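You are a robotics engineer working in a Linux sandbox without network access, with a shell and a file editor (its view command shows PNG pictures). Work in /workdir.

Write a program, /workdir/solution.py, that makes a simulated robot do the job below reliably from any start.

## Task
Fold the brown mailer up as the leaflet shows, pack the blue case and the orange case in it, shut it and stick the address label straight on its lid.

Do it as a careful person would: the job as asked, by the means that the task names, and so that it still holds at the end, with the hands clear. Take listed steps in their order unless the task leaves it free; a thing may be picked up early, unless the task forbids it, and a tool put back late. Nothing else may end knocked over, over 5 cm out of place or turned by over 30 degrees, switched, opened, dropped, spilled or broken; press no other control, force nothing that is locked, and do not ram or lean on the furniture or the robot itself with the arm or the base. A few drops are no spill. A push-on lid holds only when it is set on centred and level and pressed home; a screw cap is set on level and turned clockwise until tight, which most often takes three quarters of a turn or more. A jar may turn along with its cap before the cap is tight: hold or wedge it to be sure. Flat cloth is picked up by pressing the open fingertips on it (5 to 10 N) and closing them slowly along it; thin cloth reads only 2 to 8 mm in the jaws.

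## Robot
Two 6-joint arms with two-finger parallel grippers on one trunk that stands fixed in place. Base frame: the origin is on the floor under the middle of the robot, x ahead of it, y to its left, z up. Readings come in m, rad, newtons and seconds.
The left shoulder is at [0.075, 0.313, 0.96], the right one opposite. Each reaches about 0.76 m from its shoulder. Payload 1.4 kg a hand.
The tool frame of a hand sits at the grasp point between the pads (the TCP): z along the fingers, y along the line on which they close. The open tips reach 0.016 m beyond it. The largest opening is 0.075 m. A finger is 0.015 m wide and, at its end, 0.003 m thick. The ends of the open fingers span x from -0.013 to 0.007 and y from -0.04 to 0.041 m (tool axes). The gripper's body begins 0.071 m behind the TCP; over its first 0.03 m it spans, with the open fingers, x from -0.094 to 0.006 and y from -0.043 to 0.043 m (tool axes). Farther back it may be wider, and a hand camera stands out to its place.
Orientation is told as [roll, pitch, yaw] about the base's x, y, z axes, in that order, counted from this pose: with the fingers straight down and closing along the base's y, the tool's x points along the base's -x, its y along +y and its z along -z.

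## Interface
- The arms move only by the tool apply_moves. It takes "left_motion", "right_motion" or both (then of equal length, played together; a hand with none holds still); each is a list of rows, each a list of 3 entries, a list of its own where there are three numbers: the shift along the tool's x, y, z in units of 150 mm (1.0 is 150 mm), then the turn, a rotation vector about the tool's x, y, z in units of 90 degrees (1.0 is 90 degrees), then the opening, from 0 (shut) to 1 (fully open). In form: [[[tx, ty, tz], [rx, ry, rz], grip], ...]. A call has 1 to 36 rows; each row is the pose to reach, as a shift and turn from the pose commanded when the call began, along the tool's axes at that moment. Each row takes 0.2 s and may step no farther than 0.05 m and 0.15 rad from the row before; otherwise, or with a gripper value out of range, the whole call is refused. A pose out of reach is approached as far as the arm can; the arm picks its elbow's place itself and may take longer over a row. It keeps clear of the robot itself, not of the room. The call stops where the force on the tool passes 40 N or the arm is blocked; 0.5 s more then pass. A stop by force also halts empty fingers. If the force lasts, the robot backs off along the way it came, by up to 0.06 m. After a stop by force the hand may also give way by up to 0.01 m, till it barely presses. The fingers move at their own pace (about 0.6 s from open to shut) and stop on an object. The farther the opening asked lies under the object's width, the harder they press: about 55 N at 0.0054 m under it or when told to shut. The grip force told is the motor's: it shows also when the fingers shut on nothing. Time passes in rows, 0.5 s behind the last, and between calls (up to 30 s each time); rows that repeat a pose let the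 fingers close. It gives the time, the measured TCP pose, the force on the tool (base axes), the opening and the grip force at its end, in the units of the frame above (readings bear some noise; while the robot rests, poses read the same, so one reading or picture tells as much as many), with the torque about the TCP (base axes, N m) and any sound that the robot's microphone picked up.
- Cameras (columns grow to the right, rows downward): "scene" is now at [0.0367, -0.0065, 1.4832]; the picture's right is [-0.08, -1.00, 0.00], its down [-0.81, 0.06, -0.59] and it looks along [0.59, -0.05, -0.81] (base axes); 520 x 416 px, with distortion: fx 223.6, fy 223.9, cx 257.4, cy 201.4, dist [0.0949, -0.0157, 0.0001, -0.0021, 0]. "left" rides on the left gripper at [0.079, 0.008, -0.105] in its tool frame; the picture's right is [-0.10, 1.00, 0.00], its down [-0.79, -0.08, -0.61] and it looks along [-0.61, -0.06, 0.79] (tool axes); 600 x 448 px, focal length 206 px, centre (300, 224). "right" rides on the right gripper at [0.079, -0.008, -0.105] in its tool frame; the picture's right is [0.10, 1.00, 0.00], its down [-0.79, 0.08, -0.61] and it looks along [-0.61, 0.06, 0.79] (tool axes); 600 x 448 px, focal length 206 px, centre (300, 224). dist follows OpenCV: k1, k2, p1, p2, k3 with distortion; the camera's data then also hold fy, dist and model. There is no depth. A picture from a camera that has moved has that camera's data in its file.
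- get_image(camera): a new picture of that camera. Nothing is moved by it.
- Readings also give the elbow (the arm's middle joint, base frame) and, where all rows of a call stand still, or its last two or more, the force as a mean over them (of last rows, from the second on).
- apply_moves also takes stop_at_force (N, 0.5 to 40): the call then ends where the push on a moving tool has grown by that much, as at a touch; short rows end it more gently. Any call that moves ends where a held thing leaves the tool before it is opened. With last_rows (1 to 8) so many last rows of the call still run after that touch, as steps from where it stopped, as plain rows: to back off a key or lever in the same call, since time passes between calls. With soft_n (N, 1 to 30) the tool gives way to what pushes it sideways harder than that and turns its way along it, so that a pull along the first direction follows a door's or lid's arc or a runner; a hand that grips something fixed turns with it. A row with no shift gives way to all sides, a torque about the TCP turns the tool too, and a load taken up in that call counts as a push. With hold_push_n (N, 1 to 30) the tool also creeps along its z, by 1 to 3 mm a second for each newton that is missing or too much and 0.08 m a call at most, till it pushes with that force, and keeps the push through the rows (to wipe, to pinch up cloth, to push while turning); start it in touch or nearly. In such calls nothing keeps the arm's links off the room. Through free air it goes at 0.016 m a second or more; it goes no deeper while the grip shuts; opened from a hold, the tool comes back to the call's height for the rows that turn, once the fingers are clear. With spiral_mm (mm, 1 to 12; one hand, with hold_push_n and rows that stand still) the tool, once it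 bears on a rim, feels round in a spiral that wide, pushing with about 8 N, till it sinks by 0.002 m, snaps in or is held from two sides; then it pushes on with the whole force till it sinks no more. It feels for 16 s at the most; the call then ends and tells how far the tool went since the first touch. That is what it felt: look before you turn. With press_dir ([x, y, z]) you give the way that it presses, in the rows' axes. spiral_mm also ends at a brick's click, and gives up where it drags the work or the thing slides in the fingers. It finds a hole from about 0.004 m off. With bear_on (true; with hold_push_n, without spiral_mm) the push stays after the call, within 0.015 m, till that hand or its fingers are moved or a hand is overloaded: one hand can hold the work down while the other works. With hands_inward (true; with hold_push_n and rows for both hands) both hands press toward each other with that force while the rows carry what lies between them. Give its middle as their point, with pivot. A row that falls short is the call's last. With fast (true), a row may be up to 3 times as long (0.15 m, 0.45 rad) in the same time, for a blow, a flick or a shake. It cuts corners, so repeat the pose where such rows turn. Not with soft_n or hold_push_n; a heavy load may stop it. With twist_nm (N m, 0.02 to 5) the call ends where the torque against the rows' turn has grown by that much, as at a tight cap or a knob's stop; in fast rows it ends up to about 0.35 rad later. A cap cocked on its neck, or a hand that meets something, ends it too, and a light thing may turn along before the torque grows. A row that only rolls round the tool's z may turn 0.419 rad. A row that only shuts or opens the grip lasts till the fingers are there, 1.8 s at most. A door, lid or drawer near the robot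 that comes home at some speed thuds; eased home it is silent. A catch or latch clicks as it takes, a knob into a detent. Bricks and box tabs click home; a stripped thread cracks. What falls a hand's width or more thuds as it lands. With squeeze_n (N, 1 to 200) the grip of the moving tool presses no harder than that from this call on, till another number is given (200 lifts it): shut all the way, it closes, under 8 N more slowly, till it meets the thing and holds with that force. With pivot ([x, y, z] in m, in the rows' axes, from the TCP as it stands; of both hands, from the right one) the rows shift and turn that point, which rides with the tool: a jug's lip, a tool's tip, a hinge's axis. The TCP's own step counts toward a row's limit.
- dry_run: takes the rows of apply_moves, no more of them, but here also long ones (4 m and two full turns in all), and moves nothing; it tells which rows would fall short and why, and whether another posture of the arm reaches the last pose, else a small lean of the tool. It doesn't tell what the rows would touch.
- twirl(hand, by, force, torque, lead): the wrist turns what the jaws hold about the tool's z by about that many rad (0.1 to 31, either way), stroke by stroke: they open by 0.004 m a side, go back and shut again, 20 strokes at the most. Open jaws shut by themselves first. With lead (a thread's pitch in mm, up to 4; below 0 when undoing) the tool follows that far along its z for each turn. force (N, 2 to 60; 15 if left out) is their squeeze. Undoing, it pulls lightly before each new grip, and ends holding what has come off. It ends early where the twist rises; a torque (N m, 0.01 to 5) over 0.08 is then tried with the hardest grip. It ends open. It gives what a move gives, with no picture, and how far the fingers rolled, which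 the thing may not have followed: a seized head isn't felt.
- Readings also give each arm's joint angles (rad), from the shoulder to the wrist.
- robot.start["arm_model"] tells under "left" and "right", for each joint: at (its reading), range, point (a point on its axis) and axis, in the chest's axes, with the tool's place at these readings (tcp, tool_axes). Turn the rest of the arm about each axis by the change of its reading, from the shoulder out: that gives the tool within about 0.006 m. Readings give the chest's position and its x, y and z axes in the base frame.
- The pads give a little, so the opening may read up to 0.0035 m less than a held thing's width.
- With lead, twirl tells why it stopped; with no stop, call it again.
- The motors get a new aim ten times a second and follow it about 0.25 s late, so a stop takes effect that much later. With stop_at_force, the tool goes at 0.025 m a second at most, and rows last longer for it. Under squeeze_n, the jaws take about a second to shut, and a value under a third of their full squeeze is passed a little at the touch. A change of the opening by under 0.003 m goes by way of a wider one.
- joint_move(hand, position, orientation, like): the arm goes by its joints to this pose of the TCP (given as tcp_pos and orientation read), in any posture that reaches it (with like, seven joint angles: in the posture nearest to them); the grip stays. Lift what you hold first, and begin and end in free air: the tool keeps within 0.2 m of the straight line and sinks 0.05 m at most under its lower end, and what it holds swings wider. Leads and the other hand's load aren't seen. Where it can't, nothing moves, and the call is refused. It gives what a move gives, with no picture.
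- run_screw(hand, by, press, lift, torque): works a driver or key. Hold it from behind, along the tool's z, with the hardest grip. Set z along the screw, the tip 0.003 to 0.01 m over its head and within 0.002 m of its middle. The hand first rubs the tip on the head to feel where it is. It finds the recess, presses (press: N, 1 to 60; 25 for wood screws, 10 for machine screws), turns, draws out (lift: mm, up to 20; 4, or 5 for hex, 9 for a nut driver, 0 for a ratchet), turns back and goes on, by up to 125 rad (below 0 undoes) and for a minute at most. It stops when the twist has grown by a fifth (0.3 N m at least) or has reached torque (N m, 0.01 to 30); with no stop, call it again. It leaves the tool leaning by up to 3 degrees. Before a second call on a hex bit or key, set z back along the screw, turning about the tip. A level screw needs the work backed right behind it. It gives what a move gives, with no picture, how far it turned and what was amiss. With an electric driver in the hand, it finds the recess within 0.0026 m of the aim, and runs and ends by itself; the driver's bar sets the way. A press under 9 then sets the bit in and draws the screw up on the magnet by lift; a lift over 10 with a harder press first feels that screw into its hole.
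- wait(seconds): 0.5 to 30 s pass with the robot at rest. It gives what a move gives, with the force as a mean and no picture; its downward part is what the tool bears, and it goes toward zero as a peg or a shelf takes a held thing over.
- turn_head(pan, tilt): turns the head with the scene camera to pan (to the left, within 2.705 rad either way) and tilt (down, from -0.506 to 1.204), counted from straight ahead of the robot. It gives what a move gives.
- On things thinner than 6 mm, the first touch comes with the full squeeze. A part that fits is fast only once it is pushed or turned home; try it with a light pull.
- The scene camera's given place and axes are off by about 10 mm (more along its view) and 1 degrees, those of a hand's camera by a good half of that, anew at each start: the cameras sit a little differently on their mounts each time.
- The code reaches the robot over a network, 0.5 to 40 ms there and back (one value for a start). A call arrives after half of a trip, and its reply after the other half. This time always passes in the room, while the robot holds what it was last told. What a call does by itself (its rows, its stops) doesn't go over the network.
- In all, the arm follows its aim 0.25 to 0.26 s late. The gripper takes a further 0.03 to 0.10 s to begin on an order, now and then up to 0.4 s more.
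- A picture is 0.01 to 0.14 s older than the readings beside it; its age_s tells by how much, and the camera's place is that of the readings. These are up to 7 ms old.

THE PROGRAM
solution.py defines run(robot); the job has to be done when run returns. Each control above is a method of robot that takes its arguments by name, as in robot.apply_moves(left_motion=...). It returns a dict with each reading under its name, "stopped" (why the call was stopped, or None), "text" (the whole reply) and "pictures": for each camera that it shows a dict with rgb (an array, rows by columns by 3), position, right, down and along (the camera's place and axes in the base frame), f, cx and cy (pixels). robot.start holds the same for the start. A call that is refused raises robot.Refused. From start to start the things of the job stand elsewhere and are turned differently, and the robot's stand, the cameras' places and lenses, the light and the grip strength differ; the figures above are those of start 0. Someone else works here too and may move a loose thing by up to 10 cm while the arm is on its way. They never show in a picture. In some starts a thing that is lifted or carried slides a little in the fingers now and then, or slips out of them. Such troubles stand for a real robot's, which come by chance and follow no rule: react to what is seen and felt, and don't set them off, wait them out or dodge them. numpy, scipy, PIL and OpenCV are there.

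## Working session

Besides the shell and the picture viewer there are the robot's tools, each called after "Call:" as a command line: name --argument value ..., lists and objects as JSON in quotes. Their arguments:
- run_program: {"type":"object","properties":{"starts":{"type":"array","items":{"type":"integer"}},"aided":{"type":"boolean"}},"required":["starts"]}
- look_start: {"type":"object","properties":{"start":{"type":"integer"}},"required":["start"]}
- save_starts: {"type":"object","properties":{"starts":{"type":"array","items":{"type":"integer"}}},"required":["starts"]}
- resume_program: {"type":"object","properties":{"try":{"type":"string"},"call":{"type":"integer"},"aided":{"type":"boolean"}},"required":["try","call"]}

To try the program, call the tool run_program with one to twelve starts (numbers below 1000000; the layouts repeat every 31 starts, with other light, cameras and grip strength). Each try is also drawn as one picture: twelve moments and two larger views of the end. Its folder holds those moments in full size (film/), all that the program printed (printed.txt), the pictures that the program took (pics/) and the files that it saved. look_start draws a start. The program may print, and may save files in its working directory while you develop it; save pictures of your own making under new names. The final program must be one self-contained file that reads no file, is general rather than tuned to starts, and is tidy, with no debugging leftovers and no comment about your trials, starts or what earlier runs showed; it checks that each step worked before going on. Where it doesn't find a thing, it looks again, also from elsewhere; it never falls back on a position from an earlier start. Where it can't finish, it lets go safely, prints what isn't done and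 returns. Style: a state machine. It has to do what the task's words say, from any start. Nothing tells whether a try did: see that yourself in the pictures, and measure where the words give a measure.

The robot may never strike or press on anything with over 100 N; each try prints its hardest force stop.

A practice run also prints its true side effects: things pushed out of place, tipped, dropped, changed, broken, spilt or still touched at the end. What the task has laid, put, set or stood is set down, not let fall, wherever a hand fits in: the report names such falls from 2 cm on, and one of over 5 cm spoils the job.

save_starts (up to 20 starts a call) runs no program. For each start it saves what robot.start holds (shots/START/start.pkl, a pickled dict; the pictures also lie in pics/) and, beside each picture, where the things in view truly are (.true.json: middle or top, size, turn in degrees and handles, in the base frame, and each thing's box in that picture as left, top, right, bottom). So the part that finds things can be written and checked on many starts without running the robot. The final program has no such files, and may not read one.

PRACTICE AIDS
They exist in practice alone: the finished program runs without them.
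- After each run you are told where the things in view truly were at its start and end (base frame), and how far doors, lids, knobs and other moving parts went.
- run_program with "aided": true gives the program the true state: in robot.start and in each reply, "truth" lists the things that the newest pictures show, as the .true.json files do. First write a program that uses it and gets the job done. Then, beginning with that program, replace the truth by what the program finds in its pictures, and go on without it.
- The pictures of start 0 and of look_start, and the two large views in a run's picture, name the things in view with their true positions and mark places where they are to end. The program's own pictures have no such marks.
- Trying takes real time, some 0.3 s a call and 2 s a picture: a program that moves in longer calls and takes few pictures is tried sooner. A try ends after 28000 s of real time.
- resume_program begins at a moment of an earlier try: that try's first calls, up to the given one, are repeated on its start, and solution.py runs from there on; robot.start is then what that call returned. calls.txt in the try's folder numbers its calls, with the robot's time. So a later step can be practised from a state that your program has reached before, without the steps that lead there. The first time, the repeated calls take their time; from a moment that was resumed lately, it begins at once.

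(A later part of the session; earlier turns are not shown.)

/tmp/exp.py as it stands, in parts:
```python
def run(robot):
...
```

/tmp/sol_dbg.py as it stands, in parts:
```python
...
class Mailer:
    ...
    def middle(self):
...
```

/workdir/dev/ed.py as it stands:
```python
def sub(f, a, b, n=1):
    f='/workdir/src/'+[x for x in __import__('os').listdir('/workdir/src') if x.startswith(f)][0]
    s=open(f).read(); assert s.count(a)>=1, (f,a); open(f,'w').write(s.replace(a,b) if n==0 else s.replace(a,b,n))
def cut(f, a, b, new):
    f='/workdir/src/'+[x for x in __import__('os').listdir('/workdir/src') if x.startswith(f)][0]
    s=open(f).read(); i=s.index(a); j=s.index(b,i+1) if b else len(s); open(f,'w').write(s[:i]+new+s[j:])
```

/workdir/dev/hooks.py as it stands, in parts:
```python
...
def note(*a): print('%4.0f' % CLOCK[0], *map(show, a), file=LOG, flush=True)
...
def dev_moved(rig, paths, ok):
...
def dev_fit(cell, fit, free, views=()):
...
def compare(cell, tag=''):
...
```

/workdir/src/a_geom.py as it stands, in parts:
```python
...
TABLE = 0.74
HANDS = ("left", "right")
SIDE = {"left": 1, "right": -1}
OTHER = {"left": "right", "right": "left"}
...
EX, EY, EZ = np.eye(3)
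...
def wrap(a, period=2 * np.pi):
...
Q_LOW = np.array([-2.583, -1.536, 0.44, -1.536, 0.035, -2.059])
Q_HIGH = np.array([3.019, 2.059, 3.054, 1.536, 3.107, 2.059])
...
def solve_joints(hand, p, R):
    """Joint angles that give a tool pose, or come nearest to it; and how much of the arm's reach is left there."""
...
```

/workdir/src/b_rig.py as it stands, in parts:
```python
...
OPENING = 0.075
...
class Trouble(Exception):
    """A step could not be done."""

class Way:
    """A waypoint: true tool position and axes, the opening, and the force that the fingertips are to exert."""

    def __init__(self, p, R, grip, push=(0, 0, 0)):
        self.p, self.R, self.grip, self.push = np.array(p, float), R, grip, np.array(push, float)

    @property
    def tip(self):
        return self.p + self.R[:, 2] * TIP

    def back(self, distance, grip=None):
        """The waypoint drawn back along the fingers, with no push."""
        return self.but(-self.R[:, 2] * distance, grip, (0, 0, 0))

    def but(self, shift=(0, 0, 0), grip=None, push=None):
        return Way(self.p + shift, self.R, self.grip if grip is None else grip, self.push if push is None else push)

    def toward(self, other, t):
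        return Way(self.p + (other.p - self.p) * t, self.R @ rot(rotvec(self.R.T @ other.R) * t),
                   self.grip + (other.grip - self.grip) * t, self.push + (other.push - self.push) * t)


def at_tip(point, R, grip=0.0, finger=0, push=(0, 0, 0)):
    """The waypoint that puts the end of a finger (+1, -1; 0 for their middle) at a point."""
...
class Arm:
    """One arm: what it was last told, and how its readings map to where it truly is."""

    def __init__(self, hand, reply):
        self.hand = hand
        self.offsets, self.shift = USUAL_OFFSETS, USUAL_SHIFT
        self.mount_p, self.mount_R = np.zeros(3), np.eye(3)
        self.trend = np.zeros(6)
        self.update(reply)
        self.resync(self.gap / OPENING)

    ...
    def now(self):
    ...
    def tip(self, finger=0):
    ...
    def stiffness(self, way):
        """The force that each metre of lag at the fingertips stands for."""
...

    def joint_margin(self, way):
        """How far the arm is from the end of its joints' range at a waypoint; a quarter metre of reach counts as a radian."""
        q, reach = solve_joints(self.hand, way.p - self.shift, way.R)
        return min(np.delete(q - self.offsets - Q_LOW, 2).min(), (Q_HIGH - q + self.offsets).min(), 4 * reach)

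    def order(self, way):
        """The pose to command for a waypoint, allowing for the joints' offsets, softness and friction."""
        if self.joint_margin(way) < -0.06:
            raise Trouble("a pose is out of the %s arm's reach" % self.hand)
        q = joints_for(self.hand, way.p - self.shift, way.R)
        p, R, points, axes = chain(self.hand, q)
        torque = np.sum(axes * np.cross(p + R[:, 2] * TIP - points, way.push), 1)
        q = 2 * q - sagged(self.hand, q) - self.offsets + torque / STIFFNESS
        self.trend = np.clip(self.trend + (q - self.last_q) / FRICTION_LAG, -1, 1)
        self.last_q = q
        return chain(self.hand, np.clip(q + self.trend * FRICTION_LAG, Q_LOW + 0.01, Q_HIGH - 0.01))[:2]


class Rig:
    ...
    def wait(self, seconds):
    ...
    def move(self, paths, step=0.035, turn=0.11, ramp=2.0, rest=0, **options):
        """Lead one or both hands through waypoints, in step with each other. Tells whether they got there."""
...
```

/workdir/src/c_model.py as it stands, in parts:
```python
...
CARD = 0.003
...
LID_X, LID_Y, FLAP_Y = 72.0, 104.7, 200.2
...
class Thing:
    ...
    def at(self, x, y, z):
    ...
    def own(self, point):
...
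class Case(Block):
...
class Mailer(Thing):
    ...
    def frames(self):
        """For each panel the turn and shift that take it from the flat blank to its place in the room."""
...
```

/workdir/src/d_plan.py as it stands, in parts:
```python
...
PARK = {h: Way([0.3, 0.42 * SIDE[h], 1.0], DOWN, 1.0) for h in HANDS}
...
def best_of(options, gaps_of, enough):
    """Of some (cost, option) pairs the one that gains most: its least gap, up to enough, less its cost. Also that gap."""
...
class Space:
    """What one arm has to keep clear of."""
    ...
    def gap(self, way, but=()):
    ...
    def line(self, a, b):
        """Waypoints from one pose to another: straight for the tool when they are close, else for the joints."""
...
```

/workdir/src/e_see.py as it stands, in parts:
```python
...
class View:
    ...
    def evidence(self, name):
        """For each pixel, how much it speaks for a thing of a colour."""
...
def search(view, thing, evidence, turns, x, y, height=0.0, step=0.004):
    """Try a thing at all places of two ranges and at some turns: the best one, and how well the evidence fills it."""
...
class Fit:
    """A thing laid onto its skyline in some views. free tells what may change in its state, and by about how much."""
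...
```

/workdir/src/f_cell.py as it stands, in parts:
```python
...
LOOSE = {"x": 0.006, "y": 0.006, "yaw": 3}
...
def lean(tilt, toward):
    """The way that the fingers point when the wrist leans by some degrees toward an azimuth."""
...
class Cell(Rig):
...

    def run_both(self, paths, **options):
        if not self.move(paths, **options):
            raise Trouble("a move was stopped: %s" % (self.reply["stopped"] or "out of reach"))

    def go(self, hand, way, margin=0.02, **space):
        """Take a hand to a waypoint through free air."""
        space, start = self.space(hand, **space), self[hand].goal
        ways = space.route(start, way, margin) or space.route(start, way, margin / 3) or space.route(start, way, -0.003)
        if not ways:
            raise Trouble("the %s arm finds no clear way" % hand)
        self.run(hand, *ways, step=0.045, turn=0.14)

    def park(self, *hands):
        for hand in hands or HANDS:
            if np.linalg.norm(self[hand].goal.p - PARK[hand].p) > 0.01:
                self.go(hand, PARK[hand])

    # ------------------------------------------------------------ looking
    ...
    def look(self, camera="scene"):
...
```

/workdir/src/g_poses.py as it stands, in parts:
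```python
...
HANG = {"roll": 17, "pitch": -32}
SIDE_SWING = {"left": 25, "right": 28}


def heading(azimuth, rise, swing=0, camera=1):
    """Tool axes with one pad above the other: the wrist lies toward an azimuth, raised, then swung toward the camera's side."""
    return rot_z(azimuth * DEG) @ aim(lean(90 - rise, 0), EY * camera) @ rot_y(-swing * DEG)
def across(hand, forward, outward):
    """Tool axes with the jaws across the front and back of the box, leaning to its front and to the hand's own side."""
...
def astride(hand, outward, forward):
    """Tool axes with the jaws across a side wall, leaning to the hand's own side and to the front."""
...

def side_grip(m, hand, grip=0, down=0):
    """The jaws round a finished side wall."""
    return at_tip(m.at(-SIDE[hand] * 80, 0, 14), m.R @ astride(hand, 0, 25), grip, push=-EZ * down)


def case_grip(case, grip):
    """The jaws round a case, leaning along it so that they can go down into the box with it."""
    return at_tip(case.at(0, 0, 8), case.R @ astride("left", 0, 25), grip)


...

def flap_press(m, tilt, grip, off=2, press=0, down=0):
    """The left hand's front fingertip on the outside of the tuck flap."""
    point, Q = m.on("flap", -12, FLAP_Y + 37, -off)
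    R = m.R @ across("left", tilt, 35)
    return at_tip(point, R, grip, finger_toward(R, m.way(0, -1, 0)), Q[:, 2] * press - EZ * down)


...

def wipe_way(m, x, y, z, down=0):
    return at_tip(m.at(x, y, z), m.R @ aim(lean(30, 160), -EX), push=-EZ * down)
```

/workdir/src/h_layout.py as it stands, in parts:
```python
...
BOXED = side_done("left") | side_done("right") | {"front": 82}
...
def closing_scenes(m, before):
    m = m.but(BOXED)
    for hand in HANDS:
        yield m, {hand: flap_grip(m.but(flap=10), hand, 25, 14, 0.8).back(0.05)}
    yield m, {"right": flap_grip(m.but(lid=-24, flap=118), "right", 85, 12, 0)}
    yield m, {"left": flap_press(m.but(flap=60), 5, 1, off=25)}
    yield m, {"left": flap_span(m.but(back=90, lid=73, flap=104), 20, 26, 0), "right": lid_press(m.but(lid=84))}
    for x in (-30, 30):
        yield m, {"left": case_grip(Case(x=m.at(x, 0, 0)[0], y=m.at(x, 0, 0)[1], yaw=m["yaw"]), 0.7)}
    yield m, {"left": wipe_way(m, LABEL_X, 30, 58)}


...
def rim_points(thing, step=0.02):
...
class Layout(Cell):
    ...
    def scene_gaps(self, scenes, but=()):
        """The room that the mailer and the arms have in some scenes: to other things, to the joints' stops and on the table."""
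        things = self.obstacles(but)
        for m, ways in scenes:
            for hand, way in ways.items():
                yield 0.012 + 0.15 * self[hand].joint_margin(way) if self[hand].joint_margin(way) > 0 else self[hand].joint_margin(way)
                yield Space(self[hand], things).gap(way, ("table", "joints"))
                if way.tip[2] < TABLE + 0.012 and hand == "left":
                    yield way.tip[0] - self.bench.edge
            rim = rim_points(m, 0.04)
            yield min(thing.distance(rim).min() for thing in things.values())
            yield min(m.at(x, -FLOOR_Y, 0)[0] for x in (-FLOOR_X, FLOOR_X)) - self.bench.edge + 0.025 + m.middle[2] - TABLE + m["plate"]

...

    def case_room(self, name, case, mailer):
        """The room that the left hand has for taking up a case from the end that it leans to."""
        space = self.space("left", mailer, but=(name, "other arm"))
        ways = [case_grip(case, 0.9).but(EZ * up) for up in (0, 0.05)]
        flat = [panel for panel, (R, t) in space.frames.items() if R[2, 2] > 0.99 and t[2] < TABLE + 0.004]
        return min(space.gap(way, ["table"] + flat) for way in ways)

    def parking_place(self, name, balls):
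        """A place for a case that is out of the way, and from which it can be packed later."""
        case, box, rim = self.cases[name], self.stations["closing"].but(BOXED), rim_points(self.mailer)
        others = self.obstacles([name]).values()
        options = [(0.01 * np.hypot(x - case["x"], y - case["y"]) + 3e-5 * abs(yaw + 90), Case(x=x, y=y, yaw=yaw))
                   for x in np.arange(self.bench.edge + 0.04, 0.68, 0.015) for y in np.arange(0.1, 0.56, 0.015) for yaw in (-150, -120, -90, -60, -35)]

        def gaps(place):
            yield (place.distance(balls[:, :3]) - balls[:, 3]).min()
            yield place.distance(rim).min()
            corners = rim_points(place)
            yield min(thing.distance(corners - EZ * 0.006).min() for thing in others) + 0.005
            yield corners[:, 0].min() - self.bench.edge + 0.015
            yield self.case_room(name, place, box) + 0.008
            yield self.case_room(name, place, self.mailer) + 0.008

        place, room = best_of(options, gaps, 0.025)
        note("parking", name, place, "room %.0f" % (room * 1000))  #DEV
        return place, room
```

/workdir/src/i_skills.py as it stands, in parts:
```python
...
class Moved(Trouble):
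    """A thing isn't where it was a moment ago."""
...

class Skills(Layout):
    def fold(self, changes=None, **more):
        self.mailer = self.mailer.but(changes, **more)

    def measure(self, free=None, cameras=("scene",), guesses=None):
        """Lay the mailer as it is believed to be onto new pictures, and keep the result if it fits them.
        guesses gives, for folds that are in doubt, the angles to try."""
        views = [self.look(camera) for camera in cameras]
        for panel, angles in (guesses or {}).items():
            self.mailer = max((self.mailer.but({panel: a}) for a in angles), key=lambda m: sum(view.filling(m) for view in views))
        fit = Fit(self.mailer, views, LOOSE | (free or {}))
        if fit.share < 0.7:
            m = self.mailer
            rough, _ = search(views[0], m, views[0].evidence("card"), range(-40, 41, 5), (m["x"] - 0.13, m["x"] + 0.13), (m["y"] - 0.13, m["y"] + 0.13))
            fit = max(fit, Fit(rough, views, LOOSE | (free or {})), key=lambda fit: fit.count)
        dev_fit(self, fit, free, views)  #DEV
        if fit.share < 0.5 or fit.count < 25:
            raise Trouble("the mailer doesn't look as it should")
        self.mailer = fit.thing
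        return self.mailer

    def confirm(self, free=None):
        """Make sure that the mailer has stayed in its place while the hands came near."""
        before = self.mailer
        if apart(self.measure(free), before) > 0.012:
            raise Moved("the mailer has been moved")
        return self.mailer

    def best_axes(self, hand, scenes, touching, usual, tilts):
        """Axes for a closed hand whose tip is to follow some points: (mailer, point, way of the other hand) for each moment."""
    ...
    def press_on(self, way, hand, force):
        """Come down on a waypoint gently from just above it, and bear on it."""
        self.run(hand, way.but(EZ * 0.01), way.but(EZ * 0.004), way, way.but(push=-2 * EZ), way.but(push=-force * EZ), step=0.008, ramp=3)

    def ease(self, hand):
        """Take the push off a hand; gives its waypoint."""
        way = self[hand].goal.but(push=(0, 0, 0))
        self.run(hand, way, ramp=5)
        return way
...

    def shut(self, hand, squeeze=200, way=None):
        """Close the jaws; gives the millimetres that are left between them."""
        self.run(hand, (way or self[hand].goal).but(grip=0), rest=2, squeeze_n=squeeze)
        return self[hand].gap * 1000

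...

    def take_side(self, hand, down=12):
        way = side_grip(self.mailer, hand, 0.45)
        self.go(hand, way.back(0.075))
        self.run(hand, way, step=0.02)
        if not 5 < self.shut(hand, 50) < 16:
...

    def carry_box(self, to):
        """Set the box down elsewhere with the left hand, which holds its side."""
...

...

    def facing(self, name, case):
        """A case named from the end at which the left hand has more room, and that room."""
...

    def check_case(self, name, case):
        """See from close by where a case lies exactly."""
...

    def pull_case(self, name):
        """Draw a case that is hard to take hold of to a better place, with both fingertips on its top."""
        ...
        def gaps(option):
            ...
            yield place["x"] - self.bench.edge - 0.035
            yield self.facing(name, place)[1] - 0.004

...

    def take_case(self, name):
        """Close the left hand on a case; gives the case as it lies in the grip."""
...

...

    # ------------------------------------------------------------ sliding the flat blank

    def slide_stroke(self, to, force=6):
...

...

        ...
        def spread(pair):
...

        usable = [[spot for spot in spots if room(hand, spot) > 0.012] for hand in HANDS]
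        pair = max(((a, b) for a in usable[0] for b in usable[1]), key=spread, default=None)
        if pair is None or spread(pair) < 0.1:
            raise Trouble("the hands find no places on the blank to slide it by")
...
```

View /workdir/my/a.png

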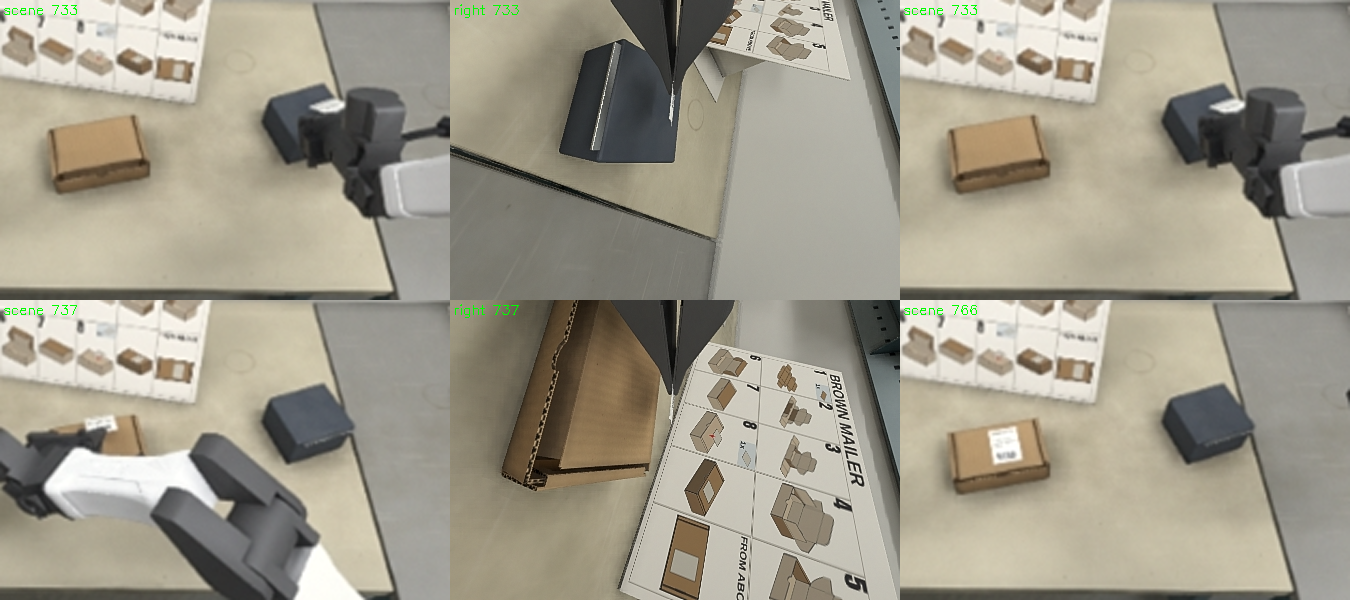

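```bash
cd /workdir; cp -r src src_bak_1850; cat > /tmp/e.py <<'E'
exec(open('/workdir/dev/ed.py').read())
# ---- rig
sub('b','''class Way:''','''class Slipped(Trouble):
    """A held thing has left the jaws."""


class Way:''')
sub('b','''        self.trend = np.zeros(6)
        self.update''','''        self.trend = np.zeros(6)
        self.holds = 0.0
        self.update''')
sub('b','''"""One arm: what it was last told, and how its readings map to where it truly is."""''','''"""One arm: what it was last told, how its readings map to where it truly is, and the width of what it holds."""''')
cut('b','    def joint_margin','    def order','''    def joint_margin(self, way):
        """How far the arm is from the end of its joints' range at a waypoint, both as it is read and in truth.
        A quarter metre of reach counts as a radian."""
        (read, read_reach), (true, true_reach) = (solve_joints(self.hand, way.p - shift, way.R) for shift in (self.shift, 0))
        q = np.array([read - self.offsets, true])
        return min(np.delete(q - Q_LOW, 2, 1).min(), (Q_HIGH - q).min(), 4 * read_reach, 4 * true_reach)

''')
cut('f','    def run_both','    def go(','''    def run_both(self, paths, **options):
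        arrived = self.move(paths, **options)
        for hand, arm in self.arms.items():
            if arm.goal.grip:
                arm.holds = 0.0
            elif arm.gap < 0.55 * arm.holds:
                arm.holds = 0.0
                raise Slipped("what the %s hand held has slipped out" % hand)
        if not arrived:
            raise Trouble("a move was stopped: %s" % (self.reply["stopped"] or "out of reach"))

''')
sub('f','''            if np.linalg.norm(self[hand].goal.p - PARK[hand].p) > 0.01:
                self.go(hand, PARK[hand])
''','''            if not self.parked(hand):
                self.go(hand, PARK[hand])

    def parked(self, hand):
        return np.linalg.norm(self[hand].goal.p - PARK[hand].p) < 0.01
''')
# ---- poses
cut('g','def case_grip','def flap_press','''def case_grip(case, grip, forward=PACKING_LEAN):
    """The jaws round a case, leaning along it."""
    return at_tip(case.at(0, 0, 8), case.R @ astride("left", 0, forward), grip)


def flap_grip(m, hand, tilt, r, grip, push=(0, 0)):
    """The jaws round the tuck flap, r from its crease. The push is to the back and up."""
    return at_tip(m.on("flap", -SIDE[hand] * 25, FLAP_Y + r)[0], m.R @ across(hand, tilt, FLAP_LEAN[hand]), grip, push=m.way(0, *push))


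''')
sub('g','SIDE_SWING = {"left": 25, "right": 28}\n','SIDE_SWING = {"left": 25, "right": 28}\nFLAP_LEAN = {"left": 32, "right": 44}\nPACKING_LEAN = 25\nCASE_LEANS = (25, 10, 40, -5, 55, -20, -35)\n')
sub('g','''def side_grip(m, hand, grip=0, down=0):
    """The jaws round a finished side wall."""
    return at_tip(m.at(-SIDE[hand] * 80, 0, 14), m.R @ astride(hand, 0, 25), grip, push=-EZ * down)''','''def side_grip(m, hand, grip=0):
    """The jaws round a finished side wall."""
    return at_tip(m.at(-SIDE[hand] * 80, 0, 14), m.R @ astride(hand, 0, 25), grip)''')
sub('g','''def wipe_way(''','''def side_view(m):
    """The left hand where its camera sees the box from the side."""
    return at_tip(m.at(-140, 25, 55), m.R @ heading(190, 45, 0, 1), 1.0)


def wipe_way(''')
# ---- layout
sub('h','''        yield m, {hand: flap_grip(m.but(flap=10), hand, 25, 14, 0.8).back(0.05)}
''','''        yield m, {hand: flap_grip(m.but(flap=10), hand, 25, 14, 0.8).back(0.05)}
        yield m, {hand: flap_grip(m.but(lid=-3, flap=28), hand, 20, 12, 0)}
''')
sub('h','''                yield 0.012 + 0.15 * self[hand].joint_margin(way) if self[hand].joint_margin(way) > 0 else self[hand].joint_margin(way)
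                yield Space(self[hand], things).gap(way, ("table", "joints"))
''','''                margin = self[hand].joint_margin(way)
                yield min(0.008 + 0.085 * margin, 0.4 * margin)
                gaps = Space(self[hand], things).gaps(way)
                yield min(gaps[name] for name in things)
                yield from (min(gaps[name] + 0.013, 3 * gaps[name]) for name in ("trunk", "shoulder"))
''')
cut('h','    def case_room','    def parking_place','''    def case_room(self, name, case, mailer, forward=PACKING_LEAN):
        """The room that the left hand has for taking up a case with some lean."""
        space = self.space("left", mailer, but=(name, "other arm"))
        ways = [case_grip(case, 0.9, forward).but(EZ * up) for up in (0, 0.05)]
        flat = [panel for panel, (R, t) in space.frames.items() if R[2, 2] > 0.99 and t[2] < TABLE + 0.004]
        return min(min(space.gap(way, ["table", "joints"] + flat), 0.12 * self["left"].joint_margin(way)) for way in ways)

''')
sub('h','def parking_place(self, name, balls):','def parking_place(self, name, balls, forward):')
sub('h','''self.stations["closing"].but(BOXED), rim_points(self.mailer)''','''self.stations["closing"].but(BOXED), rim_points(self.mailer)''')
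sub('h','''            yield self.case_room(name, place, self.mailer) + 0.008''','''            yield self.case_room(name, place, self.mailer, forward) + 0.008''')
sub('h','''for yaw in (-150, -120, -90, -60, -35)]''','''
                   for yaw in (-150, -120, -90, -60, -35)]''')
sub('h','0.56, 0.015) \n','0.56, 0.015)\n')
# ---- skills
cut('i','    def measure(','    def confirm','''    def measure(self, free=None, guesses=(), camera="scene"):
        """Lay the mailer as it is believed to be onto a new picture, and keep the result if it fits.
        guesses holds, for each part that is in doubt, a list of the folds that it may have."""
        view = self.look(camera)

        def fitted(m):
            for options in guesses:
                m = max((m.but(folds) for folds in options), key=view.filling)
            return Fit(m, [view], LOOSE | (free or {}))

        fit = fitted(self.mailer)
        if fit.share < 0.7:
            m = fit.thing
            rough, _ = search(view, m, view.evidence("card"), range(-40, 41, 5),
                              (m["x"] - 0.13, m["x"] + 0.13), (m["y"] - 0.13, m["y"] + 0.13))
            fit = max(fit, fitted(rough), key=lambda fit: fit.count)
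        dev_fit(self, fit, free, [view])  #DEV
        if fit.share < 0.55 or fit.count < 25:
            raise Trouble("the mailer doesn't look as it should")
        self.mailer = fit.thing
        return self.mailer

''')
sub('i','''way.but(push=-force * EZ), step=0.008, ramp=3)
''','''way.but(push=-force * EZ), step=0.008, ramp=3)
        excess = np.linalg.norm(self[hand].force) - 26
        note("press", force, self[hand].force)  #DEV
        if excess > 0:
            self.run(hand, way.but(push=-max(force - excess, 0.6 * force) * EZ))
''')
cut('i','    def shut(','    def take_side','''    def shut(self, hand, squeeze=200, way=None, between=(1.2, 4)):
        """Close the jaws. Tells whether they hold something whose width is between two figures (mm)."""
        arm = self[hand]
        self.run(hand, (way or arm.goal).but(grip=0), rest=2, squeeze_n=squeeze)
        arm.holds = arm.gap if between[0] < arm.gap * 1000 < between[1] else 0.0
        return arm.holds > 0

    def lag(self, hand):
        """How far the fingertips are from where they were sent."""
        return np.linalg.norm(self[hand].tip() - self[hand].goal.tip)

    def withdraw(self, hand):
        """Let go and draw a hand back from the work, whatever it was doing."""
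        arm = self[hand]
        if not self.parked(hand):
            start = arm.now.but(grip=min(1.0, arm.gap / OPENING + 0.15 * (arm.gap > 0.001)))
            space = self.space(hand, but=("mailer",))
            ends = [start.back(back).but(EZ * up) for back, up in ((0.06, 0), (0.04, 0.03), (0, 0.05), (0.02, 0.01))]
            end = max(ends, key=lambda way: min(space.gap(way), 0.005))
            arm.holds = 0.0
            self.move({hand: [arm.now.but(grip=arm.goal.grip), start, start, end]}, step=0.02, ramp=5, squeeze_n=200)
            self.park(hand)

    def follow(self, hand, steps, limit):
        """Lead a hand through (waypoint, panel axes) pairs, adding up to a limit the force that its lag shows to be missing.
        Tells whether it kept up."""
        extra = np.zeros(3)
        for way, Q in steps:
            self.run(hand, way.but(push=way.push + Q @ extra), step=0.015)
            if self.lag(hand) > 0.021:
                return False
            extra += 0.7 * Q.T @ self[hand].stiffness(way) @ (way.tip - self[hand].tip())
            extra *= min(1, limit / np.linalg.norm(extra))
        return self.lag(hand) < 0.012

    def overbend(self, hand, panel, spot, top, force, usual, tilts, other_states=(), counter=None):
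        """Push a small panel round its crease with the closed fingertips, far enough for it to stay upright.
        With counter, the other hand pushes back at the end."""
        m = self.mailer

        def on(angle, m=m):
            point, Q = m.but({panel: angle}).on(panel, *spot, -4.5)
            return point + EZ * 0.006 * (angle < -20), Q

        angles = (-30, 0, 35, 70, 105, 135, top)
        scenes = [(state.but({panel: max(a, 0)}), on(a, state)[0], None) for state in (m, *other_states) for a in angles]
        R = self.best_axes(hand, scenes, (panel, "lid") if "wing" in panel else (panel,), m.R @ usual, tilts)

        def way(angle, share=0.0):
            point, Q = on(angle)
            return at_tip(point, R, push=Q[:, 2] * force * share)

        self.go(hand, way(-33))
        self.run(hand, way(-5), way(12, 0.8), way(30, 1), step=0.012)
        if not self.follow(hand, [(way(a, 1), on(a)[1]) for a in (60, 90, 120, 140, top, top)], limit=2):
            self.run(hand, self[hand].now.but(grip=0), way(20), way(20).back(0.03), step=0.015)
            raise Trouble("the %s is stuck" % panel)
        if counter:
            self.run_both({hand: way(top, 1.6), OTHER[hand]: counter})
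        self.wait(2)
        dev_moved(self, {}, True)  #DEV
        if counter:
            self.run_both({hand: way(top, 0.8), OTHER[hand]: counter.but(push=-3 * EZ)})
        self.run(hand, way(130, 0.4), way(100), way(70), step=0.015)
        away = max((way(70).back(0.03), way(70).but(EZ * 0.03)), key=lambda way: min(self[hand].joint_margin(way), 0.05))
        self.run(hand, away, step=0.015)
        self.fold({panel: 90})

''')
cut('i','    def take_side','    def carry_box','''    def take_side(self):
        """Take hold of the finished left side with the left hand."""
        way = side_grip(self.mailer, "left", 0.45)
        self.go("left", way.back(0.075))
        self.confirm()
        way = side_grip(self.mailer, "left", 0.45)
        self.run("left", way, step=0.02)
        if not self.shut("left", 50, between=(5, 16)):
            raise Trouble("the left hand didn't get hold of the side wall")

''')
cut('i','    def facing','    def check_case','''    def case_hold(self, name, case, leans=CASE_LEANS):
        """The end (as the case named from it) and lean at which the left hand best takes a case, and the room that it has."""
        options = [(1e-4 * abs(forward - PACKING_LEAN), (case.but(yaw=case["yaw"] + turn), forward))
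                   for turn in (0, 180) for forward in leans]
        hold, room = best_of(options, lambda hold: [self.case_room(name, hold[0], self.mailer, hold[1])], 0.015)
        return *hold, room

''')
sub('i','yield self.facing(name, place)[1] - 0.004','yield self.case_hold(name, place, CASE_LEANS[:3])[2] - 0.004')
cut('i','    def take_case','    # ------------------------------------------------------------ sliding','''    def take_case(self, name, case, forward):
        """Close the left hand on a case; gives the case as it lay."""
        self.go("left", case_grip(case, 0.9, forward).but(EZ * 0.05))
        case = self.check_case(name, case)
        self.run("left", case_grip(case, 0.9, forward), step=0.015)
        if not self.shut("left", 50, between=(38, 48)):
            raise Moved("the left hand missed the %s case" % name)
        self.set_down = case_grip(case, 0, forward)
        del self.cases[name]
        return case

    def move_case(self, name, balls, room):
        """Take a case out of some balls, if there is a place with more room than it has."""
        for _ in range(3):
            case, forward, reach = self.case_hold(name, self.cases[name])
            if reach > 0.004:
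                break
            self.pull_case(name)
        place, better = self.parking_place(name, balls, forward)
        if better > room + 0.004:
            case = self.take_case(name, case, forward)
            start, end = (case_grip(c, 0, forward).but(EZ * 0.028) for c in (case, place))
            self.run("left", start, *self.space("left").line(start, end), step=0.03)
            self.run("left", end.but(-EZ * 0.022), end.but(-EZ * 0.028, push=-1.5 * EZ), step=0.01, rest=1)
            self.run("left", end.but(-EZ * 0.028, 0.9), rest=1, squeeze_n=200)
            self.run("left", end.but(EZ * 0.022, 0.9))
            self.cases[name] = place

    def pack_case(self, name, x):
        """Lay a case into the open box, x from its middle."""
        case, forward, _ = self.case_hold(name, self.cases[name], [PACKING_LEAN])
        case = self.take_case(name, case, forward)
        self.run("left", case_grip(case, 0).but(EZ * 0.028), step=0.025)
        m = self.confirm({"back": 3, "lid": 3})

        def way(y, z, grip=0.0):
            return case_grip(Case(x=m.at(x, y, 0)[0], y=m.at(x, y, 0)[1], z=z / 1000, yaw=m["yaw"]), grip)

        self.run("left", case_grip(case, 0).but(EZ * 0.075), step=0.025)
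        self.go("left", way(-8, 76))
        self.run("left", way(6, 62), way(6, 40), way(4, 10), way(4, 3).but(push=-1.5 * EZ), step=0.012, rest=1)
        self.run("left", way(4, 3, 0.69), rest=1, squeeze_n=200)
        self.run("left", way(2, 30, 0.69), way(-8, 85, 0.69), step=0.02)

    def case_in_box(self, name, view):
        """Where a case lies flat on the floor of the box, in the box's own millimetres; None if it doesn't."""
        m = self.mailer
        start = Case(x=m["x"], y=m["y"], z=CARD, yaw=m["yaw"])
        rough, filled = search(view, start, view.evidence(name), range(-30, 31, 10), (m["x"] - 0.07, m["x"] + 0.07),
                               (m["y"] - 0.07, m["y"] + 0.07), height=0.015, step=0.003)
        x, y, _ = m.own(rough.middle)
        note("in box", name, "filled %.2f at %.0f %.0f %.0f" % (filled, x, y, wrap(rough["yaw"] - m["yaw"], 180))); compare(self)  #DEV
        return x if filled > 0.1 and abs(x) < 60 and abs(y) < 28 else None

''')
sub('i','''        usable = [[spot for spot in spots if room(hand, spot) > 0.012] for hand in HANDS]
        pair = max(((a, b) for a in usable[0] for b in usable[1]), key=spread, default=None)
''','''        def ease(hand, spot):
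            return min(0.25, *(self[hand].joint_margin(way(hand, spot, t)) for t in (0, 0.5, 1)))

        usable = [{spot: ease(hand, spot) for spot in spots if room(hand, spot) > 0.012} for hand in HANDS]
        pair = max(((a, b) for a in usable[0] for b in usable[1]), default=None,
                   key=lambda pair: spread(pair) + 0.4 * (usable[0][pair[0]] + usable[1][pair[1]]))
''')
sub('i','''class Skills(Layout):
''','''class Skills(Layout):
    def __init__(self, robot):
        super().__init__(robot)
        self.set_down = None

''')
E
python /tmp/e.py; grep -n "def blank_between" -B3 src/h_layout.py | head -5
```

```text
99-BLANK_RIM = rim_points(Mailer(), 0.03) - [0, 0, TABLE]
100-
101-
102:def blank_between(a, b, t):
```

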